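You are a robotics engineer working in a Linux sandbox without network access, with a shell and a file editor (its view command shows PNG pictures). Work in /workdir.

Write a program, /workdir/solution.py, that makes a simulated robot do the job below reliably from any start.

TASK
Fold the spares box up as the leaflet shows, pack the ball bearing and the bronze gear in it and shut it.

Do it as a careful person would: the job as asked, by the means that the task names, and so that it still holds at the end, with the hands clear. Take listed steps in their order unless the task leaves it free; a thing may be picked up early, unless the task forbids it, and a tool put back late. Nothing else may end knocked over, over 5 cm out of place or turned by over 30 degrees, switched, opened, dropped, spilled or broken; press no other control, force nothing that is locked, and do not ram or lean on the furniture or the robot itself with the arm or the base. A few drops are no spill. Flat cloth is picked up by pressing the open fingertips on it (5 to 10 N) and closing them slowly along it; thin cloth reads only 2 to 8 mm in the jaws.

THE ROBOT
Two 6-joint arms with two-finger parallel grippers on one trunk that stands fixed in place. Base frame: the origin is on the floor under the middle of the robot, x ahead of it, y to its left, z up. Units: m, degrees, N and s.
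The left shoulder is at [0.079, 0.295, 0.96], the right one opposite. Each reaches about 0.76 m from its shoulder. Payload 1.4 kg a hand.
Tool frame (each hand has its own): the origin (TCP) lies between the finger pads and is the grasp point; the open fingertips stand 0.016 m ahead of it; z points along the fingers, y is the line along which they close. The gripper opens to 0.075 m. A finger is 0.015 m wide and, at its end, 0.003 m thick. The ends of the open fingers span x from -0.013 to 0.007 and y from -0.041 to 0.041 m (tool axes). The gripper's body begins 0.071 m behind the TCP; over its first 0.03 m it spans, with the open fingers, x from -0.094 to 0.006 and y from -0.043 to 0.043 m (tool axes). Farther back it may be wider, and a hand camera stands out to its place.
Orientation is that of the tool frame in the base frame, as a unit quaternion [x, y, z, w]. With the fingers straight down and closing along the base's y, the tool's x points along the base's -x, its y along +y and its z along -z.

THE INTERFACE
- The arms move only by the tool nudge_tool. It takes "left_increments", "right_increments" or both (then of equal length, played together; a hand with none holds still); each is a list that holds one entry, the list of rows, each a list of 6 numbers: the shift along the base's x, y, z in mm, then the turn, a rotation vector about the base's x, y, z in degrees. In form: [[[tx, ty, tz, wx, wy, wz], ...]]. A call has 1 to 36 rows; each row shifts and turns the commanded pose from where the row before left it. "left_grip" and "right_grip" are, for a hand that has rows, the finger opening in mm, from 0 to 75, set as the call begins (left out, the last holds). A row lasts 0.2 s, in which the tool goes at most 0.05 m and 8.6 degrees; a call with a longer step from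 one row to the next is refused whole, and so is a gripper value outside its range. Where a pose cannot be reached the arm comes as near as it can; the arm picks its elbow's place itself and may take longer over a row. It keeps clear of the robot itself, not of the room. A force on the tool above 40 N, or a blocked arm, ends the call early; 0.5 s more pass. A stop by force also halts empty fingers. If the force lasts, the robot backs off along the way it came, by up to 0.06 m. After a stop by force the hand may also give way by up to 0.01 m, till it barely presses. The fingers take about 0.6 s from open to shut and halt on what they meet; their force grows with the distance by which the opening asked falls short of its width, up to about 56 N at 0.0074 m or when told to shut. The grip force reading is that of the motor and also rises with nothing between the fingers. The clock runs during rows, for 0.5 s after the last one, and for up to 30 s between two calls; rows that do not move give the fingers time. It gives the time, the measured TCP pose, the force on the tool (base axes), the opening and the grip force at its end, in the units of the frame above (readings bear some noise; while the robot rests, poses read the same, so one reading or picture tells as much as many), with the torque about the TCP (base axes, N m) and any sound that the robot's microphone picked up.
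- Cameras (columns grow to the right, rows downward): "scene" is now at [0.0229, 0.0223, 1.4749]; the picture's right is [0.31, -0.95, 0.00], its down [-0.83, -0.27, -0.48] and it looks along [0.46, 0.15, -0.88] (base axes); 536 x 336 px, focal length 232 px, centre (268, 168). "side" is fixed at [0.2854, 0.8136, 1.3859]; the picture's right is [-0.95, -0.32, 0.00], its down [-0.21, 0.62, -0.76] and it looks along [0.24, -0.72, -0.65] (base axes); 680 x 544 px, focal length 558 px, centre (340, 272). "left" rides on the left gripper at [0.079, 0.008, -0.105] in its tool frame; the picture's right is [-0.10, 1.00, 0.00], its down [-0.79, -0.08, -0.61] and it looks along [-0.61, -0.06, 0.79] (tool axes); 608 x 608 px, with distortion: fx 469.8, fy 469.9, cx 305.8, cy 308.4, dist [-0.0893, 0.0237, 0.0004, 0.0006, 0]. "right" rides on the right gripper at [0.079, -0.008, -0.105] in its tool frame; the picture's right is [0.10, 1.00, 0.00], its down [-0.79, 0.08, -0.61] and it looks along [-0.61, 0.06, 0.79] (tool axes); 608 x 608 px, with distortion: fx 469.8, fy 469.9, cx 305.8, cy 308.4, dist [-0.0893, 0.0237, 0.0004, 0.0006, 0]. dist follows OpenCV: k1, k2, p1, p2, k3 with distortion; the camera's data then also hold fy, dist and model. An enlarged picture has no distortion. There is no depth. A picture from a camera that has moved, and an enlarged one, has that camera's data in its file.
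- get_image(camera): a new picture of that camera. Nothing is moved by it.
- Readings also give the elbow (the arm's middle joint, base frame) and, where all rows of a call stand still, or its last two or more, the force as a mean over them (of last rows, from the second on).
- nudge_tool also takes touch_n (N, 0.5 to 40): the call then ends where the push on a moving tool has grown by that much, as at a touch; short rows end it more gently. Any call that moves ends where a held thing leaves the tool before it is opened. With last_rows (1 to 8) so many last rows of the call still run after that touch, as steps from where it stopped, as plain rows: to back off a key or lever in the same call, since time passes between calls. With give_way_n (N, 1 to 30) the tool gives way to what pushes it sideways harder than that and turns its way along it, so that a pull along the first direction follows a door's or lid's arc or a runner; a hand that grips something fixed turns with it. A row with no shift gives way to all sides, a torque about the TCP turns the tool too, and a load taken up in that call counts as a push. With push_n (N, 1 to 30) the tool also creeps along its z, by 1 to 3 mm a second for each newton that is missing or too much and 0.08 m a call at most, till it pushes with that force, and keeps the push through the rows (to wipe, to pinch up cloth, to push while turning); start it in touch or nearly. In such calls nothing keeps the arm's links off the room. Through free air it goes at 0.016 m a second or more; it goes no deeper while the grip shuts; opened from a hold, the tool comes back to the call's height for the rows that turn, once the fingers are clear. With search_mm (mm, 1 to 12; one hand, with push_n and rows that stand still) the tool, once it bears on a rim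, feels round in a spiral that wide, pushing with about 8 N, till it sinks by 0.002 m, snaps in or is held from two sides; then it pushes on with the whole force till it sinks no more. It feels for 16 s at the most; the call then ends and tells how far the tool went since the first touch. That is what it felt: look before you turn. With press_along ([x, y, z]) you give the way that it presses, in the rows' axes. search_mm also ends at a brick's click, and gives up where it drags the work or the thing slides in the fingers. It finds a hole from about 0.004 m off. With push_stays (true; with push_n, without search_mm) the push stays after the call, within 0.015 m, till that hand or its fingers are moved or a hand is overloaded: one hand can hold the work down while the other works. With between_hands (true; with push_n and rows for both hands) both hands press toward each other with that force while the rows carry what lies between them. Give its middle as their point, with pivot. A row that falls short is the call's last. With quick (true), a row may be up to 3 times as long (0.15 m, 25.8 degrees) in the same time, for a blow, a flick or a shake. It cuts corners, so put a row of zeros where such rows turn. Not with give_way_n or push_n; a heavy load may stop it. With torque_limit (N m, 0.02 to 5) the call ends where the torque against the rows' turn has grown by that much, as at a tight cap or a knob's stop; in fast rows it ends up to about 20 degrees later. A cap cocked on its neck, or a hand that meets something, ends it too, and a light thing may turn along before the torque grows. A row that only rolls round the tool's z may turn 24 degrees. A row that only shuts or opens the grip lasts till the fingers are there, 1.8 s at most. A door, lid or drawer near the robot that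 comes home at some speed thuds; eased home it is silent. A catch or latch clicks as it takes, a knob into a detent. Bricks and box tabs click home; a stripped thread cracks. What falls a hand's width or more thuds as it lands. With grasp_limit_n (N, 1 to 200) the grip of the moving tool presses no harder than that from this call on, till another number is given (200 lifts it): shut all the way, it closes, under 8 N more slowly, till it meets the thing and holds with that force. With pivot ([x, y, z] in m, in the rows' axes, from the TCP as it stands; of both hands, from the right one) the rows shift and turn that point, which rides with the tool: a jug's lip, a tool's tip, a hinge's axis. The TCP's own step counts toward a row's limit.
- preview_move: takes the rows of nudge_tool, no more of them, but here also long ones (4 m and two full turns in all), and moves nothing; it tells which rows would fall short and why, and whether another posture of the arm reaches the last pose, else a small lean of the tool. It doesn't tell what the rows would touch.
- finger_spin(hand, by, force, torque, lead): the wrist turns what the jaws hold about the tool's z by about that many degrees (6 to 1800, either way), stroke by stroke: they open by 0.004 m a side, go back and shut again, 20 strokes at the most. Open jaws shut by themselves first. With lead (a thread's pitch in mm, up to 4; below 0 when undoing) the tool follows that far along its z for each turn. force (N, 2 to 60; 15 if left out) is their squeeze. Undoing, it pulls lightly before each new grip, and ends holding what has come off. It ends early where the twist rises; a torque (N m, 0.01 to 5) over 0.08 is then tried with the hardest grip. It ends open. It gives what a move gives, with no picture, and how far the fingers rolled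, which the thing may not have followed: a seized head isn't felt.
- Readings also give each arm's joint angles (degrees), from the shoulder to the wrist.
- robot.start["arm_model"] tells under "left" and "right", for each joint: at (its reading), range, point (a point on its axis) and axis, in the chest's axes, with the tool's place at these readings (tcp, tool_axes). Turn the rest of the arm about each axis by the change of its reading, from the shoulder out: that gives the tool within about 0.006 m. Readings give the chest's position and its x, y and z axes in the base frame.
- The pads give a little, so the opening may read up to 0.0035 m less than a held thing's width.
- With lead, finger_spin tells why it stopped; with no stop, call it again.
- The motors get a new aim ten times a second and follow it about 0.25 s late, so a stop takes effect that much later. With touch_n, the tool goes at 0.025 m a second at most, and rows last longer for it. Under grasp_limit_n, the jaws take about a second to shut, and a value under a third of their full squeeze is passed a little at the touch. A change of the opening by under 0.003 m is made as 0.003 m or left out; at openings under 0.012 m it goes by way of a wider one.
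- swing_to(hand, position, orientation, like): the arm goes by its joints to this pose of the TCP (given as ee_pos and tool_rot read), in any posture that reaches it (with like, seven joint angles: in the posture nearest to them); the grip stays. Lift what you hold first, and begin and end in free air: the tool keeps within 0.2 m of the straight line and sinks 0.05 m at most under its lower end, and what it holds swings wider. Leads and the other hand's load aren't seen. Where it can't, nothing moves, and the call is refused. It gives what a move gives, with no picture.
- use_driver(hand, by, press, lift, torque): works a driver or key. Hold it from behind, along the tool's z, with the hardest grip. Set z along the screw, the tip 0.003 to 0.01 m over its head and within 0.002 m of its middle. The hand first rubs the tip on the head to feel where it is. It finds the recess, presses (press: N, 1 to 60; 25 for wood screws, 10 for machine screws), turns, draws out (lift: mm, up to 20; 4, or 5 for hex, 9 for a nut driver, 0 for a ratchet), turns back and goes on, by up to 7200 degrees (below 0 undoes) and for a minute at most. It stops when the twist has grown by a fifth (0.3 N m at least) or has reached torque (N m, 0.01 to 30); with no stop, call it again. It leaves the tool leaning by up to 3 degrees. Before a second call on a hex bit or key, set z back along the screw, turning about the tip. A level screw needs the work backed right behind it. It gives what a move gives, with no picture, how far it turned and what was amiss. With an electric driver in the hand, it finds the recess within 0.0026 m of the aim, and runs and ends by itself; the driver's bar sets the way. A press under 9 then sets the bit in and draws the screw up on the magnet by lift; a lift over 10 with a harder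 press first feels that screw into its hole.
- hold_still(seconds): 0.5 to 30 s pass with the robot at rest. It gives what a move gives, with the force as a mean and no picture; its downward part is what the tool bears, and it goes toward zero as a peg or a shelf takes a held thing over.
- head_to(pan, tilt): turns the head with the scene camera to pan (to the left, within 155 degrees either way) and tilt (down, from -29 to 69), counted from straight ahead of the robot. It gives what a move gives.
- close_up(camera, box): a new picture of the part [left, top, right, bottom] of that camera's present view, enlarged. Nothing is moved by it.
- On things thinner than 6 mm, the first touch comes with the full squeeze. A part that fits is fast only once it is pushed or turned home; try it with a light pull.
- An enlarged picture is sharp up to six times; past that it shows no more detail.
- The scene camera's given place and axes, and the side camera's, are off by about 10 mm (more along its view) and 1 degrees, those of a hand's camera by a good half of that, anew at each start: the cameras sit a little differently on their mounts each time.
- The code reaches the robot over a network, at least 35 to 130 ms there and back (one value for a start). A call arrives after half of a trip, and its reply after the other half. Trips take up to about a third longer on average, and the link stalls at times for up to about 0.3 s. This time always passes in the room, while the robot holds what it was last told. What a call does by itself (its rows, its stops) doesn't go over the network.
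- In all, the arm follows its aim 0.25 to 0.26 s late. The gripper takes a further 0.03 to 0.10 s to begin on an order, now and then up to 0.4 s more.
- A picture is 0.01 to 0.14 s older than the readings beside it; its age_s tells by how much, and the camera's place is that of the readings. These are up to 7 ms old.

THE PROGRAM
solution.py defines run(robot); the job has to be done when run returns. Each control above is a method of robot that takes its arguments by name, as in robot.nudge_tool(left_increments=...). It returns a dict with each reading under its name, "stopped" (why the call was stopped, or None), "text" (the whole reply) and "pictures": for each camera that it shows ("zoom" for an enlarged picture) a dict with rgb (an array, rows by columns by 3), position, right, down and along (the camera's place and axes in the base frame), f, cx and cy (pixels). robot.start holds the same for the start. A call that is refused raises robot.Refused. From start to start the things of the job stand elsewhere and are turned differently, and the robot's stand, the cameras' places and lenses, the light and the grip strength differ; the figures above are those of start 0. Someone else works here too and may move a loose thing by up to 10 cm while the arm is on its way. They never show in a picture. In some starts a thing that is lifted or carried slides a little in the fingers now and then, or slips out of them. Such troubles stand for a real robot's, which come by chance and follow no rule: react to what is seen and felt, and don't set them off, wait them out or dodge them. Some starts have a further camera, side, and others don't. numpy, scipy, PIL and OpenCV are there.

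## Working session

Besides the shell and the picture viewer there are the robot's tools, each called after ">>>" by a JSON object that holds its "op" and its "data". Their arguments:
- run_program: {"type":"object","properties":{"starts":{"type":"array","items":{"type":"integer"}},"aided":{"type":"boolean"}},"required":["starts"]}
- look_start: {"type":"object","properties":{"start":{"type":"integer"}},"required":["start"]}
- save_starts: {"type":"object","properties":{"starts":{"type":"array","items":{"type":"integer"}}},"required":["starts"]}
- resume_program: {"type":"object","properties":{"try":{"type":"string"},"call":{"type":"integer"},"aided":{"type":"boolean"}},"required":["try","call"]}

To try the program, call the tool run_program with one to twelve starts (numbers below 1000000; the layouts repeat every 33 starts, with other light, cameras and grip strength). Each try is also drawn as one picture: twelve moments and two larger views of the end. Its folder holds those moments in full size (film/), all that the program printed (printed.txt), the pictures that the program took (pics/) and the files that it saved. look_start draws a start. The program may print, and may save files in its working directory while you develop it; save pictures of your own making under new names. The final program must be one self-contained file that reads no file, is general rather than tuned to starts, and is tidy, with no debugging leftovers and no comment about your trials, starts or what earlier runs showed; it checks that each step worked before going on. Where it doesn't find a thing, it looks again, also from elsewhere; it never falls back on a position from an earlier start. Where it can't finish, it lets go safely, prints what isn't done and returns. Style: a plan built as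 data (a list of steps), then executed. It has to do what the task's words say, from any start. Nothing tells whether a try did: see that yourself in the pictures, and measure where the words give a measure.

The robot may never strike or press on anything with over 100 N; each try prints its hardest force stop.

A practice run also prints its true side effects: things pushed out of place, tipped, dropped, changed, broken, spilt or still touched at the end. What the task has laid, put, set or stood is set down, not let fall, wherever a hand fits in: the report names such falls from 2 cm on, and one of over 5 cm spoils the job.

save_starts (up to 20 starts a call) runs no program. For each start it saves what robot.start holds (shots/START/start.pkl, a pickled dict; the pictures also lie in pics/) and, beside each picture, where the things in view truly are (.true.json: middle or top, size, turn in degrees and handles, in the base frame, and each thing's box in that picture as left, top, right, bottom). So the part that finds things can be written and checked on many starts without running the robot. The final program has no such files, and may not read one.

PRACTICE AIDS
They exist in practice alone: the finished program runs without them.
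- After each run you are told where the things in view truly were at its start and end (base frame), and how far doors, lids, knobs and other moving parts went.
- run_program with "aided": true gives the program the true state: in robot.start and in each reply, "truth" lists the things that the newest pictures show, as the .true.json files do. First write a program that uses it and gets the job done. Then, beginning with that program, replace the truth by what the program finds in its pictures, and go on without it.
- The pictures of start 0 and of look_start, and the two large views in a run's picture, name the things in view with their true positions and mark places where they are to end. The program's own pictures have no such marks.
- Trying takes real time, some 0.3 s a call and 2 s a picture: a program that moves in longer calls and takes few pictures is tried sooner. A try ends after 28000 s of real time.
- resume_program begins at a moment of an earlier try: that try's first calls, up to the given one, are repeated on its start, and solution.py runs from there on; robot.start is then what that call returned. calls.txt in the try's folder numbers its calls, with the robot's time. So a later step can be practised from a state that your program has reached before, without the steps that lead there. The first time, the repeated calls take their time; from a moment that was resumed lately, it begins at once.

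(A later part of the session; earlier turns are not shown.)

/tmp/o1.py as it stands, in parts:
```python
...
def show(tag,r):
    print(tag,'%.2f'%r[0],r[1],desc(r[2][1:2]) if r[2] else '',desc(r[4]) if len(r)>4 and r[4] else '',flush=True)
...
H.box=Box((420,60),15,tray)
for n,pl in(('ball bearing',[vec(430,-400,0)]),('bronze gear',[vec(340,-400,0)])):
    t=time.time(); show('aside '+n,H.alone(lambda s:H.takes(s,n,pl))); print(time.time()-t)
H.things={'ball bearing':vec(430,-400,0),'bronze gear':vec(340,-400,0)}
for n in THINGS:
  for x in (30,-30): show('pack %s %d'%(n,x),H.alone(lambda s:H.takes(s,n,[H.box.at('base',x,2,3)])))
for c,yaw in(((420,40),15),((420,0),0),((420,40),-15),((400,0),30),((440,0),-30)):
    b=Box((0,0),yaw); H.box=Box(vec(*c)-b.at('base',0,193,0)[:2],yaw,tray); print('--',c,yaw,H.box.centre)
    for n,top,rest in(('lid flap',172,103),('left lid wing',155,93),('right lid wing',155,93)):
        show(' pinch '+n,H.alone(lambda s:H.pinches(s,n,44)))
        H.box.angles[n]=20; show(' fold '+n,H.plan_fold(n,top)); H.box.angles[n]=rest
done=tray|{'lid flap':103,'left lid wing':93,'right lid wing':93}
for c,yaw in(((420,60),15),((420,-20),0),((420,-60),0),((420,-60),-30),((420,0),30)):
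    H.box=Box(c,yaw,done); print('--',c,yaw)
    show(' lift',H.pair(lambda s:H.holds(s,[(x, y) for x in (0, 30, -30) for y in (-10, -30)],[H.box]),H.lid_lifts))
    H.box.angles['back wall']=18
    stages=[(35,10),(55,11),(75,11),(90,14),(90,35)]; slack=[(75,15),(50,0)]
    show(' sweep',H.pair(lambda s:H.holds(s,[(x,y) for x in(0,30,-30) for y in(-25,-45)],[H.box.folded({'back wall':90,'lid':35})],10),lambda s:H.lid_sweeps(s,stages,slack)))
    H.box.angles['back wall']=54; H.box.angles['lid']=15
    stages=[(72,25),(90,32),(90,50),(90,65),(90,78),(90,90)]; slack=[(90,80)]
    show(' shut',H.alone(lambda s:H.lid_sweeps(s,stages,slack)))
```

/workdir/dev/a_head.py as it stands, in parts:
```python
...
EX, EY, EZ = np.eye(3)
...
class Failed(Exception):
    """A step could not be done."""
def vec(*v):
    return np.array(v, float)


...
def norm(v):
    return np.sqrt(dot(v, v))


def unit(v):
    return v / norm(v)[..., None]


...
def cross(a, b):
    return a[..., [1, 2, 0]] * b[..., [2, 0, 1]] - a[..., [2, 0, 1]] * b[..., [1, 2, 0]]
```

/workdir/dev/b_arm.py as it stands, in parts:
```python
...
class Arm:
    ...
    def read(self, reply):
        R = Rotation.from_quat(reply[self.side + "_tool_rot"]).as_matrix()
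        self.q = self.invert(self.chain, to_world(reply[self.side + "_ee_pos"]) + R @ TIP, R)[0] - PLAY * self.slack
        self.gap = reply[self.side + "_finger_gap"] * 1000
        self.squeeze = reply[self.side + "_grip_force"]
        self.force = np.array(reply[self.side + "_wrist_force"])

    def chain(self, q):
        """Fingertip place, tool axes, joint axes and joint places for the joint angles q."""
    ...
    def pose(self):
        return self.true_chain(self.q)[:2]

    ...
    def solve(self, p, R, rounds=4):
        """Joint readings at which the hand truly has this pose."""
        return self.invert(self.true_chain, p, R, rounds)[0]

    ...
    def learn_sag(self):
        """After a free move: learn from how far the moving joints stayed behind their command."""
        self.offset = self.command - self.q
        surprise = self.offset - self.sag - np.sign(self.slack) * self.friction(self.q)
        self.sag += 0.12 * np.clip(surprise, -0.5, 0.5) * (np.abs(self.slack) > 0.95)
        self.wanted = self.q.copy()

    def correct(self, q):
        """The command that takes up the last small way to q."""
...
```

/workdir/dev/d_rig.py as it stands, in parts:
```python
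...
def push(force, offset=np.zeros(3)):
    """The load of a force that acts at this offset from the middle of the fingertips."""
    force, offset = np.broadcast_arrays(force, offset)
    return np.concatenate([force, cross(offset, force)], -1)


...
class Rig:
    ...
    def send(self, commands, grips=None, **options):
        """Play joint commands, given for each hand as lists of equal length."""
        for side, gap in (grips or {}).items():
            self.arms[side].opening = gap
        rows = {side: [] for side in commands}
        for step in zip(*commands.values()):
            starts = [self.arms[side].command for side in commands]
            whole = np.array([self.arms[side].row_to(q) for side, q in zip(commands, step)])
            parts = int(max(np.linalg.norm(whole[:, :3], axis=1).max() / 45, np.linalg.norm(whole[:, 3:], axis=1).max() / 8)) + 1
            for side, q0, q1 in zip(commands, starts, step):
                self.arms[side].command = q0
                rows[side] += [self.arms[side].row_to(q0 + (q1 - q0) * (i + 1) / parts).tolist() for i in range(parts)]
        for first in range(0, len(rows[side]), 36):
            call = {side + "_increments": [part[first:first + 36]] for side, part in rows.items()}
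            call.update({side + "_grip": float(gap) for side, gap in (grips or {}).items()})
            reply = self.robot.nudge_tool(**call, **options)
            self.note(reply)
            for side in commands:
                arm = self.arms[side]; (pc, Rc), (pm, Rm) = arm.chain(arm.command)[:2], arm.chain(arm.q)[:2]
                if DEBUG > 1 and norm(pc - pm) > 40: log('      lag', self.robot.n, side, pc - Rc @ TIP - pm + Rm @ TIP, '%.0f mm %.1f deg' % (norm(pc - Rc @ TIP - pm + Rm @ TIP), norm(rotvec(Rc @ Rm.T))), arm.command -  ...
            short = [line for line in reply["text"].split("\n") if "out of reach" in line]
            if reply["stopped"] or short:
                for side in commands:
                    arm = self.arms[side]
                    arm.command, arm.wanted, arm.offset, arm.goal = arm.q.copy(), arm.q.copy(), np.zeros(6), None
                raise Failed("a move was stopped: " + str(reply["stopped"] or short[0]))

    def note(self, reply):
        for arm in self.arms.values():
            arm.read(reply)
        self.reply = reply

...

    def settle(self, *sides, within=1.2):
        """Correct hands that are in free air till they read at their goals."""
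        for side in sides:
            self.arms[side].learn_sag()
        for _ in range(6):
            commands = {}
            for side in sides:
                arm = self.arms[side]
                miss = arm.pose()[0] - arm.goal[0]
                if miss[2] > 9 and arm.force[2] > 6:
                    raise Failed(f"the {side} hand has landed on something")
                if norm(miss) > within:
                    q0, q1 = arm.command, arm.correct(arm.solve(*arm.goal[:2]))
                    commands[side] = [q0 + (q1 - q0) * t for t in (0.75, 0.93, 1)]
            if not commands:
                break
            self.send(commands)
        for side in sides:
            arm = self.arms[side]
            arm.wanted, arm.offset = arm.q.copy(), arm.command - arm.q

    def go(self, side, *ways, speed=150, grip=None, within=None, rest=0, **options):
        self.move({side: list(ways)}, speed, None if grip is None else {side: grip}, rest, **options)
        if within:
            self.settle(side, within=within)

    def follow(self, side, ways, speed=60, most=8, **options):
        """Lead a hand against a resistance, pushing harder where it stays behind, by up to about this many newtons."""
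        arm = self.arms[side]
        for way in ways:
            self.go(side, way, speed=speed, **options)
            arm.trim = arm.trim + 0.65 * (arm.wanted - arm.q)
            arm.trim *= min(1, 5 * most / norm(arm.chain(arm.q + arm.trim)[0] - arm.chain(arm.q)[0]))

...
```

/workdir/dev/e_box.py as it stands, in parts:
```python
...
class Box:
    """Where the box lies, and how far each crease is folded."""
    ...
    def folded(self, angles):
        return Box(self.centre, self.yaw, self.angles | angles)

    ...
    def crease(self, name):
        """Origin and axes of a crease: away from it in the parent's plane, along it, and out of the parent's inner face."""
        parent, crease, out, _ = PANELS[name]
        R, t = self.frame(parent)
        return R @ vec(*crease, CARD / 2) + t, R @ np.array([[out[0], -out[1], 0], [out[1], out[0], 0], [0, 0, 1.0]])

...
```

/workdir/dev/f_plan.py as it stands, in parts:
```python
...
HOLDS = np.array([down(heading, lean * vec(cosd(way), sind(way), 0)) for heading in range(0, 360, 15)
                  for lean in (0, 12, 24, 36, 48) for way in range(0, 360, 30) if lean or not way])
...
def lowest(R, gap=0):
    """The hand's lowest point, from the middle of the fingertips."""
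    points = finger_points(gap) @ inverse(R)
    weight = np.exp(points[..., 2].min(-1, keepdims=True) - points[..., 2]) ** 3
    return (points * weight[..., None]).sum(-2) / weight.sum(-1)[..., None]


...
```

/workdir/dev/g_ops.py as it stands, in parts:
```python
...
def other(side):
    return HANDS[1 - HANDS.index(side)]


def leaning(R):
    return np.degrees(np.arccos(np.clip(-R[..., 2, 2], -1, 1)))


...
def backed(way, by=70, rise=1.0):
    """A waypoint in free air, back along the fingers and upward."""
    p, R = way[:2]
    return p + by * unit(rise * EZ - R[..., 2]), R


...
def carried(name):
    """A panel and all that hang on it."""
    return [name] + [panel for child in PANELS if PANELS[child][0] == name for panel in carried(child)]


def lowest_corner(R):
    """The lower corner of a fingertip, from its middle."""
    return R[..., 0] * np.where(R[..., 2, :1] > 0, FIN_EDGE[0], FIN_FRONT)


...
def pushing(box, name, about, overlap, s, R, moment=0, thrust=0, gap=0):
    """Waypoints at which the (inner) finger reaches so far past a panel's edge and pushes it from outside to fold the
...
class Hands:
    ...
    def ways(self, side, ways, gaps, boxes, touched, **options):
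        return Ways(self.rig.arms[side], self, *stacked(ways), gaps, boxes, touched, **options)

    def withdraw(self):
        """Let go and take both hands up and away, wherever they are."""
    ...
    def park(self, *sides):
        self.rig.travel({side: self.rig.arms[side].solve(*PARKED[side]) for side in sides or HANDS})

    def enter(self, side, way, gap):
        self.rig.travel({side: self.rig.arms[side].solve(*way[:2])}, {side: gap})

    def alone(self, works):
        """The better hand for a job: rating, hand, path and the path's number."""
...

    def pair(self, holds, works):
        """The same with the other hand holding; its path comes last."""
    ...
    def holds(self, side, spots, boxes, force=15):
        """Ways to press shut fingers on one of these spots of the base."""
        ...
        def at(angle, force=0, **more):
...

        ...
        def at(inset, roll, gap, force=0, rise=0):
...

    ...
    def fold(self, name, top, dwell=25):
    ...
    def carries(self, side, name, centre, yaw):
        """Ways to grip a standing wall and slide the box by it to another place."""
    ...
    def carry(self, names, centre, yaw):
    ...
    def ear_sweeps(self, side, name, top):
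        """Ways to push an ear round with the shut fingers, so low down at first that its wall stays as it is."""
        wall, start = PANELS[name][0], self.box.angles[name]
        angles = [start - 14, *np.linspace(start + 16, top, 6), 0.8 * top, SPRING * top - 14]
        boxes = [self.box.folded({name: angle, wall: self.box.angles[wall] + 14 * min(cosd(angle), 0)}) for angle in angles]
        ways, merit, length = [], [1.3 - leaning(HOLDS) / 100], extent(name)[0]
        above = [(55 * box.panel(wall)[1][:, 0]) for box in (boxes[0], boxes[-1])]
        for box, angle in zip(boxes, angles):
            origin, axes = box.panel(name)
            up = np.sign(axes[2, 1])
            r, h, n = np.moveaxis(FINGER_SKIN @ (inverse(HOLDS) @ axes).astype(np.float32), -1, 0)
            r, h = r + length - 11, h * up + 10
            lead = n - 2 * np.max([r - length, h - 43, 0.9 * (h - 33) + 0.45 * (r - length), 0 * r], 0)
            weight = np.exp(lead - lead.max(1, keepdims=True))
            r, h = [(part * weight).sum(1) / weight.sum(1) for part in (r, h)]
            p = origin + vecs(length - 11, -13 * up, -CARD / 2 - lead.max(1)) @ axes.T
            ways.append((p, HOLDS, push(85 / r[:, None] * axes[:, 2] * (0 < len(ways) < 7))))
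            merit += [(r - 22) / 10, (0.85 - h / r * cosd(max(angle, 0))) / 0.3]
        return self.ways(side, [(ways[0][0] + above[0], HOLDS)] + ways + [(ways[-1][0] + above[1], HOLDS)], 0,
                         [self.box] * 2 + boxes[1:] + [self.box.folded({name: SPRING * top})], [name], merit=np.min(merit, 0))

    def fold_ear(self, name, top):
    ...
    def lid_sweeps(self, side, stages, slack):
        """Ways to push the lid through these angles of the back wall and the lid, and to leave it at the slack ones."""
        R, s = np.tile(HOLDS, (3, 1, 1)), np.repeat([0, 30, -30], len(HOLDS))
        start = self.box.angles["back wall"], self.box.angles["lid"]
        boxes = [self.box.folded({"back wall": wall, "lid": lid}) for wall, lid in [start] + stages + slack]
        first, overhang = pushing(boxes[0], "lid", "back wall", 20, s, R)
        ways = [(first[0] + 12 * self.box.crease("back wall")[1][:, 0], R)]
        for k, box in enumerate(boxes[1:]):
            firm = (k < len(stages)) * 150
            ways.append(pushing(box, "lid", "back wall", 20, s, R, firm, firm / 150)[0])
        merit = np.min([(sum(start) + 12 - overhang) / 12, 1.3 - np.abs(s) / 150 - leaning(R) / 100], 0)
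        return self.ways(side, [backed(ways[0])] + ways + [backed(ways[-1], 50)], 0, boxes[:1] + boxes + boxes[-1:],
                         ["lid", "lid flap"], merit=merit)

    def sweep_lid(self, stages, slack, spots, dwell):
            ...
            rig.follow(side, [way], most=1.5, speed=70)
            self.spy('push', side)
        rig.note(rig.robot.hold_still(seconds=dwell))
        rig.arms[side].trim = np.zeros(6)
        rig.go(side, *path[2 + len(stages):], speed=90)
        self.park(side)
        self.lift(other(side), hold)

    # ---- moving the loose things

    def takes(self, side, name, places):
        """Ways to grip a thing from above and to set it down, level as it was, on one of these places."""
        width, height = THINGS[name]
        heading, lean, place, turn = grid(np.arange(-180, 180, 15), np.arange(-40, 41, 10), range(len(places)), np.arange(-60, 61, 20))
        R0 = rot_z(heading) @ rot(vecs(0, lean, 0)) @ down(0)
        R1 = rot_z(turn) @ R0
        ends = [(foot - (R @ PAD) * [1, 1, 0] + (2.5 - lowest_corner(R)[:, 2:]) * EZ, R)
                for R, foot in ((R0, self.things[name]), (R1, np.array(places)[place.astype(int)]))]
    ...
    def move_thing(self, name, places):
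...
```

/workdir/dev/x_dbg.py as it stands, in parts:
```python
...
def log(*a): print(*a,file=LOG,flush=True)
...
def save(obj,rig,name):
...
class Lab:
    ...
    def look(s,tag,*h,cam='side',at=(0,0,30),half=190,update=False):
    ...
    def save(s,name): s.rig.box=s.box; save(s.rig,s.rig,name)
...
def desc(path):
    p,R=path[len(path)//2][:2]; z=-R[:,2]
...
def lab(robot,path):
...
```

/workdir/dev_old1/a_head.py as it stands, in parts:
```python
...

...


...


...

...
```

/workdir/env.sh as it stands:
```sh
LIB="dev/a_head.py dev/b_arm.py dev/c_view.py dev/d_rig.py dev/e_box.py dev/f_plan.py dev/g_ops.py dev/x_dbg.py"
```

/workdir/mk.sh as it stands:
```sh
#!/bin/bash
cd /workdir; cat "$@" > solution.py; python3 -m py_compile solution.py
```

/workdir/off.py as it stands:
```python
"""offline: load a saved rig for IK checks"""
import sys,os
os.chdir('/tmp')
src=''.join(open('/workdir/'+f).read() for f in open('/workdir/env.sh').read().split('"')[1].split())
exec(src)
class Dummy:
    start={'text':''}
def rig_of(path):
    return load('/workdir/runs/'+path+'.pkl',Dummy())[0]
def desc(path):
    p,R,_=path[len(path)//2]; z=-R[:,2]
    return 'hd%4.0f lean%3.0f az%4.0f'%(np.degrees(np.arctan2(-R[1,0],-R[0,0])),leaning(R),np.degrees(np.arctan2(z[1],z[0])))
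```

```bash
cd /workdir; python3 - <<'E'
s=open('dev/g_ops.py').read()
s=s.replace('''            firm = (k < len(stages)) * 150
            ways.append(pushing(box, "lid", "back wall", 20, s, R, firm, firm / 150)[0])
''','''            ways.append(pushing(box, "lid", "back wall", 20, s, R, 170 * (k < len(stages)))[0])
''')
s=s.replace('''    # ---- moving the loose things
''','''    def backstops(self, side, boxes):
        """Ways to stand the shut fingers against the outside of the front wall."""
        (p, R, _), overhang = pushing(self.box, "front wall", "front wall", 30, 0, HOLDS)
        way = p + self.box.crease("front wall")[1][:, 0], R
        before = backed((p + 8 * self.box.crease("front wall")[1][:, 0], R))
        return self.ways(side, [before] + [way] * len(boxes) + [before], 0, boxes[:1] + boxes + boxes[-1:], carried("front wall"),
                         merit=np.minimum(1.3 - leaning(R) / 100, (6 - overhang) / 6))

    def plan_shut(self, stages):
        boxes = [self.box.folded({"back wall": wall, "lid": lid}) for wall, lid in stages[2::2]]
        return self.pair(lambda side: self.backstops(side, boxes), lambda side: self.lid_sweeps(side, stages, [stages[-1]]))

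    def shut(self, stages):
        score, side, path, _, hold = self.plan_shut(stages)
        log('shut', side, '%.2f' % score, desc(path[1:2]), desc(hold))
        rig = self.rig
        self.enter(other(side), hold[0], 0)
        rig.go(other(side), (hold[1][0] + 5 * self.box.crease("front wall")[1][:, 0], hold[1][1]), within=2)
        rig.go(other(side), hold[1], speed=20)
        self.enter(side, path[0], 0)
        rig.go(side, path[1], within=2)
        for way in path[2:2 + len(stages)]:
            rig.follow(side, [way], most=2, speed=60)
            self.spy('push', side)
        p, R, load = way
        for force in (5, 10, 15):
            rig.go(side, (p, R, load + push(-force * EZ, lowest(R))), speed=20)
            self.spy('press', side)
        rig.note(rig.robot.hold_still(seconds=20))
        rig.arms[side].trim = np.zeros(6)
        rig.go(side, (p, R), (p + 6 * EZ, R), speed=30)
        self.spy('eased', side)
        rig.go(side, path[-1], speed=40)
        self.park(side)
        rig.go(other(side), hold[-1])
        self.park(other(side))

    # ---- moving the loose things
''')
open('dev/g_ops.py','w').write(s)
s=open('/tmp/o1.py').read()
s=s[:s.index("for n,pl in")]+'''
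H.things={'ball bearing':vec(430,-400,0),'bronze gear':vec(340,-400,0)}
print([H.alone(lambda s:H.carries(s,n,vec(496,-167),30))[0] for n in ('front wall','left side','right side')])
done=tray|{'lid flap':103,'left lid wing':93,'right lid wing':93}
H.box=Box((496,-167),30,done)
print([H.alone(lambda s:H.carries(s,n,vec(420,-20),0))[0] for n in ('front wall','left side','right side','lid flap')])
for c,yaw in(((420,-20),0),((420,-60),-15),((440,-60),15)):
    H.box=Box(c,yaw,done); print('--',c,yaw)
    show(' lift',H.pair(lambda s:H.holds(s,[(x, y) for x in (0, 30, -30) for y in (-10, -30)],[H.box]),H.lid_lifts))
    H.box.angles['back wall']=18
    stages=[(35,10),(55,11),(72,11),(88,12)]; slack=[(70,5),(45,0)]
    show(' sweep',H.pair(lambda s:H.holds(s,[(x,y) for x in(0,30,-30) for y in(-25,-45)],[H.box.folded({'back wall':88,'lid':12})],10),lambda s:H.lid_sweeps(s,stages,slack)))
    H.box.angles['back wall']=53; H.box.angles['lid']=2
    for x in (30,-30): show('pack %d'%(x),H.alone(lambda s:H.takes(s,'bronze gear',[H.box.at('base',x,2,3)])))
    stages=[(72,8),(90,14),(90,32),(90,50),(90,65),(90,78),(90,90)]
    show(' shut',H.plan_shut(stages))
'''
open('/tmp/o1.py','w').write(s)
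E
python3 /tmp/o1.py
```

```text
[np.float64(0.5945493863224984), np.float64(0.9868398610901016), -9]
[np.float64(0.5748413518021505), np.float64(1.1190191429479932), -9, np.float64(1.1226503321134065)]
-- (420, -20) 0
 lift 0.96 left hd  -8 lean 34 az-160 hd  -0 lean 12 az -90
 sweep 1.07 left hd   1 lean 12 az 150 hd  -0 lean 12 az -90
pack 30 1.18 right hd  -0 lean 10 az-180 
pack -30 1.32 right hd -15 lean  0 az-180 
 shut 1.02 left hd   2 lean 24 az 120 hd -42 lean 24 az -90
-- (420, -60) -15
 lift 0.98 left hd -23 lean 34 az-175 hd -30 lean  0 az-180
 sweep 1.07 left hd  45 lean 12 az 150 hd -15 lean 12 az-120
pack 30 1.18 right hd -15 lean 10 az 165 
pack -30 1.33 right hd -30 lean  0 az-180 
 shut 1.02 left hd -12 lean 24 az 120 hd -58 lean 24 az-120
-- (440, -60) 15
 lift -0.25 left hd   7 lean 34 az-145 hd  29 lean 12 az -90
 sweep 1.07 left hd  45 lean 12 az 120 hd  14 lean 12 az-120
pack 30 1.18 right hd  15 lean 10 az-165 
pack -30 1.33 right hd  -0 lean  0 az-180 
 shut 1.02 left hd  30 lean 24 az 120 hd -42 lean 24 az -90
```

```bash
cd /workdir; cat > dev/h9.py <<'E'
DEBUG=1
def steps(L,H,see,plan):
    import traceback
    quiet=lambda *a,**k: None
    for tag,fn,loud,done in plan:
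        H.spy=L.look if loud else quiet
        for k in range(2):
            try: fn()
            except Exception as e:
                log('FAILED',traceback.format_exc()[-300:]); L.look('f'); H.withdraw()
            see(tag)
            if done is None or done(): break
        else: return
        if tag[0]=='*': L.save(tag[1:]); L.look('p')
def run(robot):
    L,H,see=lab(robot,'070_start6/top')
    see('start'); A=lambda n: H.box.angles[n]
    ear=lambda n: ('ear',lambda: H.fold_ear(n,145),0,lambda: A(n)>80)
    up=lambda n,t: (t,lambda: H.fold(n,97,1),0,None)
    WALLS=('front wall','left side','right side')
    steps(L,H,see,[ear('left front ear'),ear('right front ear'),ear('left back ear'),ear('right back ear'),up('left side','up'),up('right side','*upright'),
      ('*rolled',H.roll_front,1,lambda: A('inner wall')>80),
      ('aside',lambda: H.move_thing('ball bearing',[vec(430,-400,0)]),1,None),
      ('aside',lambda: H.move_thing('bronze gear',[vec(340,-400,0)]),1,None),
      ('*lidstation',lambda: H.carry(WALLS,(496,-167),30),0,None),
      ('flap',lambda: H.fold('lid flap',172,25),1,lambda: A('lid flap')>90),
      ('wing',lambda: H.fold('left lid wing',156,25),0,lambda: A('left lid wing')>80),
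      ('*wings',lambda: H.fold('right lid wing',156,25),0,lambda: A('right lid wing')>80),
      ('carry',lambda: H.carry(WALLS+('lid flap',),(420,-40),-10),0,None),
      ('lift',H.lift_lid,1,lambda: A('back wall')>10),
      ('*swept',lambda: H.sweep_lid([(35,10),(55,11),(72,11),(88,12)],[(70,5),(45,0)],[(x,y) for x in(0,30,-30) for y in(-25,-45)],20),1,None),
      ('pack',lambda: H.move_thing('ball bearing',[H.box.at('base',30,2,3)]),1,None),
      ('*packed',lambda: H.move_thing('bronze gear',[H.box.at('base',-30,2,3)]),1,None),
      ('*shut',lambda: H.shut([(72,8),(90,14),(90,32),(90,50),(90,65),(90,78),(90,90)]),1,None)])
E
. ./env.sh; ./mk.sh $LIB dev/h9.py
```

```text
(no output)
```

>>> {"op": "resume_program", "data": {"try": "070_start6", "call": 627, "aided": true}}

```text
start 6: the program ran to its end; ended at 1769 s after 93 calls; force stops 2, the hardest at 43 N; side effects: none; picture: runs/071_start6/film.png
truly, at the start (base frame, m): spares box middle [0.448, 0.044, 0.741], turned -16.0 degrees; ball bearing middle [0.58, -0.178, 0.749], turned -97.0 degrees; spares box inside top [0.449, 0.046, 0.743], turned -16.0 degrees; bronze gear middle [0.361, -0.182, 0.748], turned 30.0 degrees; spares box left side middle [0.353, 0.072, 0.741], turned to 0.0 degrees (shut 90.0, open 0.0); spares box left back ear middle [0.382, 0.167, 0.741], turned to 0.0 degrees (shut 90.0, open 0.0); spares box inner wall middle [0.406, -0.101, 0.741], turned to 0.0 degrees (shut 90.0, open 0.0); spares box left front ear middle [0.325, -0.026, 0.741], turned to -0.0 degrees (shut 90.0, open 0.0); spares box wall top middle [0.413, -0.076, 0.741], turned to -0.0 degrees (shut 90.0, open 0.0); spares box front wall middle [0.42, -0.051, 0.741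], turned to -0.0 degrees (shut 90.0, open 0.0); spares box back wall middle [0.477, 0.139, 0.741], turned to -0.0 degrees (shut 90.0, open 0.0); spares box left lid wing middle [0.419, 0.257, 0.741], turned to 0.0 degrees (shut 90.0, open 0.0); spares box right front ear middle [0.515, -0.082, 0.741], turned to -0.0 degrees (shut 90.0, open 0.0); spares box lid middle [0.503, 0.229, 0.741], turned to 0.0 degrees (shut 90.0, open 0.0); spares box right side middle [0.544, 0.016, 0.741], turned to 0.0 degrees (shut 90.0, open 0.0); spares box right back ear middle [0.571, 0.111, 0.741], turned to 0.0 degrees (shut 90.0, open 0.0)
truly, at the end (base frame, m): spares box middle [0.42, 0.06, 0.742], turned 16.0 degrees; ball bearing middle [0.58, -0.178, 0.749], turned -97.0 degrees; spares box inside top [0.42, 0.061, 0.743], turned 16.0 degrees; bronze gear middle [0.361, -0.182, 0.748], turned 30.0 degrees; spares box lid flap middle [0.344, 0.332, 0.742], turned to 0.0 degrees (shut 90.0, open 0.0); spares box left lid wing middle [0.282, 0.224, 0.742], turned to 0.1 degrees (shut 90.0, open 0.0); spares box lid middle [0.368, 0.246, 0.741], turned to 0.0 degrees (shut 90.0, open 0.0); spares box right lid wing middle [0.453, 0.273, 0.742], turned to 0.0 degrees (shut 90.0, open 0.0); spares box left back ear middle [0.312, 0.131, 0.763], turned to -9.9 degrees (shut 90.0, open 0.0); spares box back wall middle [0.394, 0.155, 0.742], turned to -0.1 degrees (shut 90.0, open 0.0); spares box right back ear middle [0.474, 0.177, 0.763], turned to -5.8 degrees (shut 90.0, open 0.0); priming bung middle [0.33, 0.605, 0.756], turned -90.0 degrees; pump vane middle [0.465, 0.568, 0.758], turned 0.0 degrees; spares box left side middle [0.343, 0.038, 0.764], turned to 78.9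 degrees (shut 90.0, open 0.0); spares box inner wall middle [0.461, -0.085, 0.747], turned to 14.7 degrees (shut 90.0, open 0.0); spares box left front ear middle [0.389, -0.024, 0.769], turned to 92.5 degrees (shut 90.0, open 0.0)
truly, parts that move: spares box left side turns from 90 (shut) to 0 (open) degrees: 0 at the start, 0 to 88.2 on the way, 78.9 at the end; spares box left back ear turns from 90 (shut) to 0 (open) degrees: 0 at the start, -9.9 to 0 on the way, -9.9 at the end; spares box inner wall turns from 90 (shut) to 0 (open) degrees: 0 at the start, -0.3 to 38.4 on the way, 14.7 at the end; spares box left front ear turns from 90 (shut) to 0 (open) degrees: -0 at the start, -9.9 to 154.8 on the way, 92.5 at the end; spares box wall top turns from 90 (shut) to 0 (open) degrees: -0 at the start, -0.1 to 14 on the way, 0.7 at the end; spares box front wall turns from 90 (shut) to 0 (open) degrees: -0 at the start, -0.3 to 0.1 on the way, 0 at the end; spares box back wall turns from 90 (shut) to 0 (open) degrees: -0 at the start, -0.1 to 0.3 on the way, -0.1 at the end; spares box left lid wing turns from 90 (shut) to 0 (open) degrees: 0 at the start, 0 to 0.1 on the way, 0.1 at the end
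```

```bash
cd /workdir; ./L 120 | sed -E 's/box \[420, 60, .\] 16.0//; s/RBE -?[0-9]+\?? LBE -?[0-9]+\?? //'
```

```text
/workdir/runs/071_start6
631 1566 start  RS 84? LS 86 RFE -6? LFE -10 TOP 1? IW 15
ear left front ear right 1.09 hd -45 lean 12 az-120 hd  30 lean  0 az-180
651 1622 ear  RS 84? LS 79 RFE -6? LFE 93 TOP 1? IW 15
ear right front ear right 0.84 hd -18 lean 36 az-120 hd -15 lean  0 az-180
676 1682 ear  RS 78? LS 79 RFE 91? LFE 92 TOP 1? IW 15
ear left back ear left 0.81 hd  72 lean 24 az 120 hd -45 lean  0 az-180
   ## STOPPED stopped in row 3 (left hand): the force on the tool passed its limit at 43 N (the readings are from after the stop); the commanded pose is now the measured one
FAILED .py", line 481, in send
    raise Failed("a move was stopped: " + str(reply["stopped"] or short[0]))
<run_path>.Failed: a move was stopped: stopped in row 3 (left hand): the force on the tool passed its limit at 43 N (the readings are from after the stop); the commanded pose is now the measured one

685 1704.6 h00 f  RS 78 LS 79 RFE 91 LFE 92 TOP 1 IW 15
695 1722 ear  RS 78? LS 79 RFE 91? LFE 92 TOP 1? IW 15
ear left back ear left 0.81 hd  72 lean 24 az 120 hd -45 lean  0 az-180
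   ## STOPPED stopped in row 5 (left hand): the force on the tool passed its limit at 40 N (the readings are from after the stop); the commanded pose is now the measured one
FAILED .py", line 481, in send
    raise Failed("a move was stopped: " + str(reply["stopped"] or short[0]))
<run_path>.Failed: a move was stopped: stopped in row 5 (left hand): the force on the tool passed its limit at 40 N (the readings are from after the stop); the commanded pose is now the measured one

710 1751.6 h01 f  RS 78 LS 79 RFE 91 LFE 92 TOP 1 IW 15
720 1769 ear  RS 78? LS 79 RFE 91? LFE 92 TOP 1? IW 15
```

```bash
cd /workdir; sed -n 676,712p runs/071_start6/calls.txt | tr '\n' ';' | sed 's/ nudge_tool//g'; ./M 2 1 0 1; cat > /tmp/o2.py <<'E'
exec(open('/workdir/off.py').read())
L=Lab(Dummy(),'070_start6/top'); H=Hands(L.rig,L.box)
H.box.angles.update({'left side':79,'right side':78,'left front ear':92,'right front ear':91})
w=H.ear_sweeps('left','left back ear',145)
a=H.rig.arms['left']
for i in range(3):
  print(w.score[i],w.marks[i],desc(w.path(i)[1:2]))
  for p,R,l in w.path(i)[:3]:
    q=a.solve(p,R); P,_,ax,pts=a.chain(q); J=np.c_[cross(ax,P-pts)/1000,ax]
    print(p,p+lowest(R),q,np.abs(np.linalg.inv(J)[:3])@vec(.8,1.5,1.2,.15,.15,.15))
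E
python3 /tmp/o2.py
```

```text
676 1682.6 s get_image;677 1690.2 s;678 1692.0 s;679 1694.4 s;680 1699.6 s;681 1701.2 s;682 1702.4 s;683 1703.5 s;684 1704.6 s;685 1704.7 s close_up;686 1706.1 s;687 1708.2 s;688 1713.5 s;689 1715.5 s;690 1717.7 s;691 1722.0 s;692 1722.1 s get_image;693 1722.2 s get_image;694 1722.2 s get_image;695 1722.3 s get_image;696 1730.0 s;697 1731.8 s;698 1732.9 s;699 1734.1 s;700 1735.4 s;701 1736.6 s;702 1737.7 s;703 1738.9 s;704 1741.5 s;705 1746.7 s;706 1747.9 s;707 1749.0 s;708 1750.2 s;709 1751.6 s;710 1751.6 s close_up;711 1753.6 s;712 1755.8 s;0.8114765109521488 [0.8 1.1 1.3 1.3] hd  72 lean 24 az 120
[268.8 120.4  57.6] [268.2 126.   55.4] [ 24.3   1.9 155.1   4.2  78.1  98.3] [11.5  8.2 10. ]
[278.9 123.3   3.7] [278.3 128.8   1.4] [ 22.7  20.4 156.1 -14.8  77.5  96.7] [ 9.4  7.1 10. ]
[307.7 147.3  10.3] [307.  152.9   8. ] [ 14.3  20.8 150.5  -7.2  75.1  88.4] [9.4 5.8 8.8]
0.7586227508440829 [0.8 1.2 1.3 0.8] hd  74 lean 24 az  90
[253.8 107.8  54.2] [253.6 113.2  51.9] [ 23.2   9.7 148.1  13.6  69.8  96.5] [11.1  7.   8.7]
[263.9 110.6   0.2] [263.8 116.   -2.1] [ 21.7  25.6 148.2  -1.6  69.6  94.9] [9.5 6.2 8.3]
[302.1 146.3   9.2] [301.9 151.7   6.9] [ 11.1  27.  139.9   9.8  68.6  83.4] [9.5 4.6 7.2]
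0.7087123997027329 [0.7 1.1 1.3 1. ] hd-112 lean 48 az  90
[261.1 114.   55.9] [260.6 118.6  50.8] [ 24.7   3.3 155.3  -2.3  49.1 -73.9] [12.2  7.5 10.1]
[271.2 116.8   1.9] [270.8 121.4  -3.2] [ 23.1  21.9 155.8 -19.7  48.4 -76. ] [9.8 7.  9.8]
[305.9 147.    9.9] [305.4 151.6   4.9] [ 13.1  22.5 147.   -1.8  45.5 -89.6] [10.   5.4  8.2]
```

View /tmp/m.png

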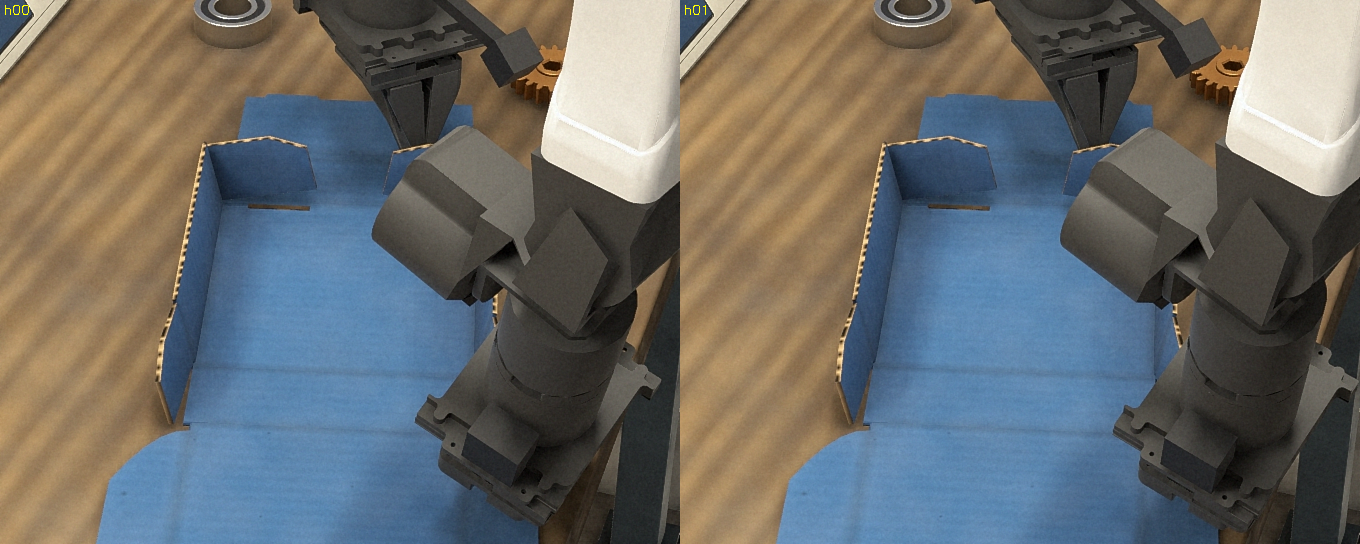

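```bash
cd /workdir; python3 - <<'E'
s=open('dev/g_ops.py').read()
s=s.replace('''            ways.append((p, HOLDS, push(85 / r''','''            p += np.maximum(8 - p[:, 2:] - lowest_corner(HOLDS)[:, 2:], 0) * up * axes[:, 1]
            ways.append((p, HOLDS, push(85 / r''')
open('dev/g_ops.py','w').write(s)
s=open('dev/d_rig.py').read()
a=s.index('    def settle'); b=s.index('    def go(')
s=s[:a]+'''    def settle(self, side, within=1.2):
        """Correct a hand that is in free air till it reads at its goal. It does not press on where it meets something."""
        arm = self.arms[side]
        arm.learn_sag()
        for _ in range(6):
            miss = arm.pose()[0] - arm.goal[0]
            if norm(miss) < within or arm.force @ unit(miss) > 13:
                break
            q0, q1 = arm.command, arm.correct(arm.solve(*arm.goal[:2]))
            self.send({side: [q0 + (q1 - q0) * t for t in (0.75, 0.93, 1)]})
        arm.wanted, arm.offset = arm.q.copy(), arm.command - arm.q
        if norm(arm.pose()[0] - arm.goal[0]) > 9:
            raise Failed(f"something is in the way of the {side} hand")

'''+s[b:]
open('dev/d_rig.py','w').write(s)
s=open('dev/h9.py').read()
s=s.replace("L.look('f')","L.look('f','left','right')")
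open('dev/h9.py','w').write(s)
E
grep -n "settle(" dev/[a-gx]_*.py dev/e4.py; . ./env.sh; ./mk.sh $LIB dev/h9.py; python3 /tmp/o2.py | head -4
```

```text
dev/d_rig.py:94:    def settle(self, side, within=1.2):
dev/d_rig.py:111:            self.settle(side, within=within)
dev/g_ops.py:465:        rig.settle(side, within=2.5)
dev/e4.py:6:    rig.move({h:[(home[h],down(0))] for h in HANDS}); rig.settle(*HANDS,within=3)
dev/e4.py:12:            rig.settle(h); e1=a.pose()[0]-a.goal[0]
0.9433899933764659 [0.9 1.3 1.3 0.9] hd  54 lean 36 az  90
[237.4  95.5  64.5] [238.2 100.9  61.1] [ 20.6  11.  152.6   3.5  58.3  81.3] [11.1  6.6  9.5]
[247.5  98.3  10.5] [248.3 103.7   7.2] [ 19.2  28.7 151.8 -12.1  58.   79.6] [9.  6.  9.4]
[304.  146.6  10.8] [304.7 152.1   7.4] [  5.2  33.6 137.3   7.1  56.3  62.6] [8.8 4.8 7.2]
```

>>> {"op": "resume_program", "data": {"try": "070_start6", "call": 627, "aided": true}}

```text
start 6: the program ran to its end; ended at 2013 s after 256 calls; force stops 0; side effects: none; picture: runs/072_start6/film.png
truly, at the start (base frame, m): spares box middle [0.448, 0.044, 0.741], turned -16.0 degrees; ball bearing middle [0.58, -0.178, 0.749], turned -97.0 degrees; spares box inside top [0.449, 0.046, 0.743], turned -16.0 degrees; bronze gear middle [0.361, -0.182, 0.748], turned 30.0 degrees; spares box left side middle [0.353, 0.072, 0.741], turned to 0.0 degrees (shut 90.0, open 0.0); spares box left back ear middle [0.382, 0.167, 0.741], turned to 0.0 degrees (shut 90.0, open 0.0); spares box inner wall middle [0.406, -0.101, 0.741], turned to 0.0 degrees (shut 90.0, open 0.0); spares box left front ear middle [0.325, -0.026, 0.741], turned to -0.0 degrees (shut 90.0, open 0.0); spares box wall top middle [0.413, -0.076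, 0.741], turned to -0.0 degrees (shut 90.0, open 0.0); spares box front wall middle [0.42, -0.051, 0.741], turned to -0.0 degrees (shut 90.0, open 0.0); spares box back wall middle [0.477, 0.139, 0.741], turned to -0.0 degrees (shut 90.0, open 0.0); spares box left lid wing middle [0.419, 0.257, 0.741], turned to 0.0 degrees (shut 90.0, open 0.0); spares box right front ear middle [0.515, -0.082, 0.741], turned to -0.0 degrees (shut 90.0, open 0.0); spares box lid middle [0.503, 0.229, 0.741], turned to 0.0 degrees (shut 90.0, open 0.0); spares box right side middle [0.544, 0.016, 0.741], turned to 0.0 degrees (shut 90.0, open 0.0); spares box right back ear middle [0.571, 0.111, 0.741], turned to 0.0 degrees (shut 90.0, open 0.0)
truly, at the end (base frame, m): spares box middle [0.423, 0.054, 0.741], turned 15.0 degrees; ball bearing middle [0.58, -0.178, 0.749], turned -97.0 degrees; spares box inside top [0.422, 0.055, 0.743], turned 15.0 degrees; bronze gear middle [0.361, -0.182, 0.748], turned 30.0 degrees; spares box lid flap middle [0.35, 0.327, 0.742], turned to 0.0 degrees (shut 90.0, open 0.0); spares box left lid wing middle [0.286, 0.22, 0.742], turned to 0.1 degrees (shut 90.0, open 0.0); spares box lid middle [0.373, 0.24, 0.742], turned to -0.2 degrees (shut 90.0, open 0.0); spares box right lid wing middle [0.458, 0.266, 0.742], turned to -0.0 degrees (shut 90.0, open 0.0); spares box left back ear middle [0.353, 0.109, 0.765], turned to 93.4 degrees (shut 90.0, open 0.0); spares box back wall middle [0.397, 0.15, 0.742], turned to 0.1 degrees (shut 90.0, open 0.0); spares box right back ear middle [0.456, 0.135, 0.766], turned to 96.6 degrees (shut 90.0, open 0.0); priming bung middle [0.33, 0.605, 0.756], turned -90.0 degrees; pump vane middle [0.465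, 0.568, 0.758], turned 0.0 degrees; spares box left side middle [0.347, 0.034, 0.764], turned to 86.5 degrees (shut 90.0, open 0.0); spares box inner wall middle [0.451, -0.053, 0.794], turned to 27.1 degrees (shut 90.0, open 0.0); spares box wall top middle [0.452, -0.058, 0.769], turned to 44.1 degrees (shut 90.0, open 0.0)
truly, parts that move: spares box left side turns from 90 (shut) to 0 (open) degrees: 0 at the start, 0 to 92 on the way, 86.5 at the end; spares box left back ear turns from 90 (shut) to 0 (open) degrees: 0 at the start, -9.9 to 156.5 on the way, 93.4 at the end; spares box inner wall turns from 90 (shut) to 0 (open) degrees: 0 at the start, 0 to 62.3 on the way, 27.1 at the end; spares box left front ear turns from 90 (shut) to 0 (open) degrees: -0 at the start, -9.9 to 154.4 on the way, 92.3 at the end; spares box wall top turns from 90 (shut) to 0 (open) degrees: -0 at the start, -0 to 97.7 on the way, 44.1 at the end; spares box front wall turns from 90 (shut) to 0 (open) degrees: -0 at the start, -0.1 to 90.9 on the way, 32.7 at the end; spares box back wall turns from 90 (shut) to 0 (open) degrees: -0 at the start, -1.2 to 0.3 on the way, 0.1 at the end; spares box left lid wing turns from 90 (shut) to 0 (open) degrees: 0 at the start, 0 to 0.1 on the way, 0.1 at the end
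```

```bash
cd /workdir; ./L 120 | sed -E 's/box \[420, 60, .\] 16.0//; s/RBE -?[0-9]+\?? LBE -?[0-9]+\?? //'
```

```text
/workdir/runs/072_start6
631 1566 start  RS 84? LS 86 RFE -6? LFE -10 TOP 1? IW 15
ear left front ear right 1.09 hd -45 lean 12 az-120 hd  30 lean  0 az-180
651 1622 ear  RS 84? LS 80 RFE -6? LFE 92 TOP 1? IW 15
ear right front ear right 0.84 hd -18 lean 36 az-120 hd -15 lean  0 az-180
677 1684 ear  RS 79? LS 80 RFE 90? LFE 92 TOP 1? IW 15
ear left back ear left 0.95 hd  54 lean 36 az  90 hd -60 lean  0 az-180
698 1744 ear  RS 79? LS 79 RFE 90? LFE 92 TOP 1? IW 15
ear right back ear left 0.96 hd -39 lean 36 az  90 hd -60 lean  0 az-180
719 1800 ear box [421, 60, 2] 16.0 RS 74? LS 79 RFE 90? LFE 92 TOP 1? IW 15
fold left side right 1.02 hd 122 lean 24 az-120 hd -75 lean 12 az  90
738 1848 up box [421, 60, 1] 16.0 RS 74? LS 86 RFE 90? LFE 92 TOP 1? IW 15
fold right side left 1.02 hd -90 lean 24 az  90 hd 105 lean 12 az 180
759 1896 *upright box [421, 60, 1] 16.0 RS 85? LS 86 RFE 90? LFE 92 TOP 1? IW 15
== saved upright at call 759
760 1895.5 h00 p box [421, 60, 1] 16.0 RS 85? LS 86 RFE 90? LFE 92 TOP 1? IW 15
roll right 0.52 hd  13 lean 23 az -90 hd  30 lean 12 az 120
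772 1917.2 h01 under R p[   1.3 -170.6    3.8] e[-0.8 -1.9  0.2] F[ 2.6 -2.4 -1.7] g0.0 box [421, 60, 1] 16.0 RS 85 LS 86 RFE 90 LFE 92 IW 15
775 1919.3 h02 g0 R p[   1.5 -158.6   34.1] e[-0.6  3.   3.1] F[-0.5 -2.9 -1.5] g0.0 box [421, 60, 1] 16.0 RS 85 LS 86 RFE 90 LFE 92 FW 10 TOP 8 IW 28
778 1921.2 h03 g0 R p[   1.2 -150.5   45. ] e[-0.6  0.4 -1.2] F[ 1.  -2.7 -1.2] g0.0 box [421, 60, 1] 16.0 RS 85 LS 86 RFE 90 LFE 92 FW 15 TOP 11 IW 32
781 1923.1 h04 g0 R p[   0.7 -132.9   63. ] e[-0.7 -0.1  1.6] F[-1.  -1.9 -1.1] g0.0 box [421, 60, 1] 16.0 RS 85 LS 86 RFE 90 LFE 92 FW 30 TOP 12 IW 34
784 1925.2 h05 g0 R p[   1.1 -113.2   73.4] e[-0.2 -4.5  0.7] F[-3.1 -4.6  1.1] g0.0 box [421, 60, 1] 16.0 RS 85 LS 86 RFE 90 LFE 92 FW 47 TOP 11 IW 33
787 1927.3 h06 g0 R p[  3.5 -81.7  78.9] e[ 0.8  0.7 -0.1] F[-3.9 -2.9  0.8] g0.0 box [421, 60, 1] 16.0 RS 85 LS 86 RFE 90 LFE 92 FW 76 TOP 8 IW 27
790 1929.4 h07 g0 R p[  0.9 -60.5  74.8] e[-2.5 -2.8 -2. ] F[-3.4 -5.1  1.4] g0.0 box [421, 60, 1] 16.0 RS 85 LS 86 RFE 91 LFE 92 FW 91 TOP 10 IW 29
793 1931.1 h08 g0 R p[  1.4 -47.9  64.9] e[-2.4 -0.  -3.8] F[-3.5 -6.   2.9] g0.0 box [421, 60, 1] 16.0 RS 84 LS 86 RFE 96 LFE 98 FW 91 TOP 31 IW 37
796 1933.0 h09 g12 R p[  1.9 -45.7  55.2] e[-1.9  5.2 -2.5] F[-0.1 -0.1  5.7] g11.8 box [421, 60, 1] 16.0 RS 84 LS 86 RFE 96 LFE 99 FW 91 TOP 53 IW 37
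799 1934.7 h10 g26 R p[  2.5 -44.9  49. ] e[-1.3 11.1  1.3] F[-0.6  2.1  6.8] g25.8 box [421, 60, 1] 16.0 RS 88 LS 88 RFE 89 LFE 90 FW 86 TOP 79 IW 37
802 1936.4 h11 g38 R p[  3.4 -43.   43.4] e[-0.2 19.4  4.7] F[-2.5  5.2  8.3] g36.9 box [421, 60, 1] 16.0 RS 89 LS 89 RFE 89 LFE 89 FW 87 TOP 89 IW 50
805 1937.9 h12 g39 R p[  3.5 -45.1  39.7] e[ 0.3 18.8  6.9] F[-1.5  7.6 12.6] g39.1 box [421, 60, 1] 16.0 RS 90 LS 90 RFE 90 LFE 90 FW 88 TOP 97 IW 55
808 1939.4 h13 g35 R p[  4.9 -48.8  37. ] e[ 2.1 13.2  9.8] F[-5.5  3.5  9.2] g34.6 box [421, 60, 1] 16.0 RS 90 LS 90 RFE 90 LFE 90 FW 88 TOP 98 IW 57
811 1941.1 h14 g33 R p[  6.5 -46.4  28.2] e[ 4.2 15.5  9.9] F[-4.7  2.7  8.4] g34.6 box [421, 60, 1] 16.0 RS 90 LS 90 RFE 90 LFE 90 FW 89 TOP 97 IW 61
814 1942.7 h15 g31 R p[  7.1 -44.8  19.2] e[ 5.6 18.5  9. ] F[-4.8  3.7  6.6] g30.8 box [421, 60, 1] 16.0 RS 90 LS 90 RFE 90 LFE 90 FW 89 TOP 96 IW 62
817 1944.4 h16 g20 R p[  7.  -50.3  16.4] e[ 7.  22.9  4.9] F[-4.7  3.4  2.4] g19.4 box [421, 59, 1] 16.0 RS 90 LS 90 RFE 90 LFE 90 FW 89 TOP 96 IW 62
820 1946.0 h17 shut R p[  6.6 -59.8  14.5] e[ 6.6 13.4  3. ] F[-4.2  2.3  2.9] g0.0 box [421, 59, 1] 16.0 RS 90 LS 90 RFE 90 LFE 90 FW 89 TOP 96 IW 62
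829 1960 *rolled box [423, 54, 1] 15.0 RS 85? LS 86 RFE 89? LFE 89? FW 50? TOP 56 IW 35
roll right 0.67 hd  13 lean 23 az -91 hd  30 lean 12 az 120
838 1979.3 h18 under R p[  2.8 -72.5  65.7] e[-1.   5.8  1.6] F[-3.4 -2.1  0.6] g0.0 box [423, 54, 1] 15.0 RS 85 LS 86 RFE 89 LFE 89 FW 56 TOP 57 IW 35
841 1981.4 h19 g0 R p[  3.3 -45.7  54.4] e[-0.4  9.2  6.2] F[-3.5 -3.3  1.6] g0.0 box [423, 54, 1] 15.0 RS 85 LS 86 RFE 92 LFE 89 FW 71 TOP 68 IW 38
844 1983.1 h20 g0 R p[  3.4 -35.1  42.6] e[0.2 7.4 3.3] F[-3.1 -3.   2.4] g0.0 box [423, 54, 1] 15.0 RS 90 LS 88 RFE 102 LFE 96 FW 83 TOP 70 IW 43
847 1984.6 h21 g0 R p[ -1.7 -30.6  28.8] e[-4.7 11.8 -8.7] F[0.5 0.4 1.3] g0.0 box [423, 54, 1] 15.0 RS 85 LS 86 RFE 90 LFE 92 FW 50 TOP 56 IW 35
850 1986.3 h22 g12 R p[ -0.8 -44.5  26.9] e[-3.8  6.2 -8.4] F[ 3.1  2.4 -0.4] g12.2 box [423, 54, 1] 15.0 RS 85 LS 86 RFE 90 LFE 92 FW 40 TOP 54 IW 34
853 1987.9 h23 g26 R p[  2.7 -62.5  26.6] e[-0.3 -4.5 -7.5] F[ 3.1  2.5 -0.5] g25.8 box [423, 54, 1] 15.0 RS 84 LS 86 RFE 88 LFE 92 FW 27 TOP 47 IW 31
856 1989.5 h24 g38 R p[  5.1 -76.9  23.5] e[  2.3 -11.4  -6.3] F[2.4 3.  0.5] g38.0 box [423, 54, 1] 15.0 RS 84 LS 86 RFE 88 LFE 92 FW 20 TOP 38 IW 27
859 1991.0 h25 g39 R p[ -2.  -78.6  16.7] e[ -4.2 -10.   -7.9] F[-0.5  0.5  1.1] g38.0 box [423, 54, 1] 15.0 RS 84 LS 86 RFE 88 LFE 92 FW 16 TOP 39 IW 26
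862 1992.5 h26 g35 R p[  0.9 -65.6  20.9] e[-1.2  0.6 -1.1] F[-3.8 -1.4  0.9] g35.0 box [423, 54, 1] 15.0 RS 84 LS 86 RFE 88 LFE 92 FW 25 TOP 42 IW 26
865 1994.0 h27 g33 R p[  2.8 -59.5  21.6] e[0.4 2.4 3.3] F[-2.6 -2.5  0.5] g31.9 box [423, 54, 1] 15.0 RS 84 LS 86 RFE 88 LFE 92 FW 32 TOP 44 IW 27
868 1995.8 h28 g31 R p[  3.2 -61.2  17.6] e[1.7 2.1 7.4] F[-3.7 -3.4  0.6] g31.9 box [423, 54, 1] 15.0 RS 84 LS 86 RFE 88 LFE 92 FW 33 TOP 44 IW 27
871 1997.5 h29 g20 R p[  1.5 -69.5  20.7] e[1.5 3.7 9.2] F[-2.9 -2.3  0.6] g19.8 box [423, 54, 1] 15.0 RS 84 LS 86 RFE 90 LFE 92 FW 33 TOP 44 IW 27
874 1999.0 h30 shut R p[  1.5 -69.4  20.7] e[1.5 3.8 9.2] F[-2.5 -2.3 -0.1] g0.0 box [423, 54, 1] 15.0 RS 84 LS 86 RFE 90 LFE 92 FW 33 TOP 44 IW 27
883 2013 *rolled box [423, 54, 1] 15.0 RS 84? LS 86 RFE 90? LFE 92? FW 33? TOP 44 IW 27
```

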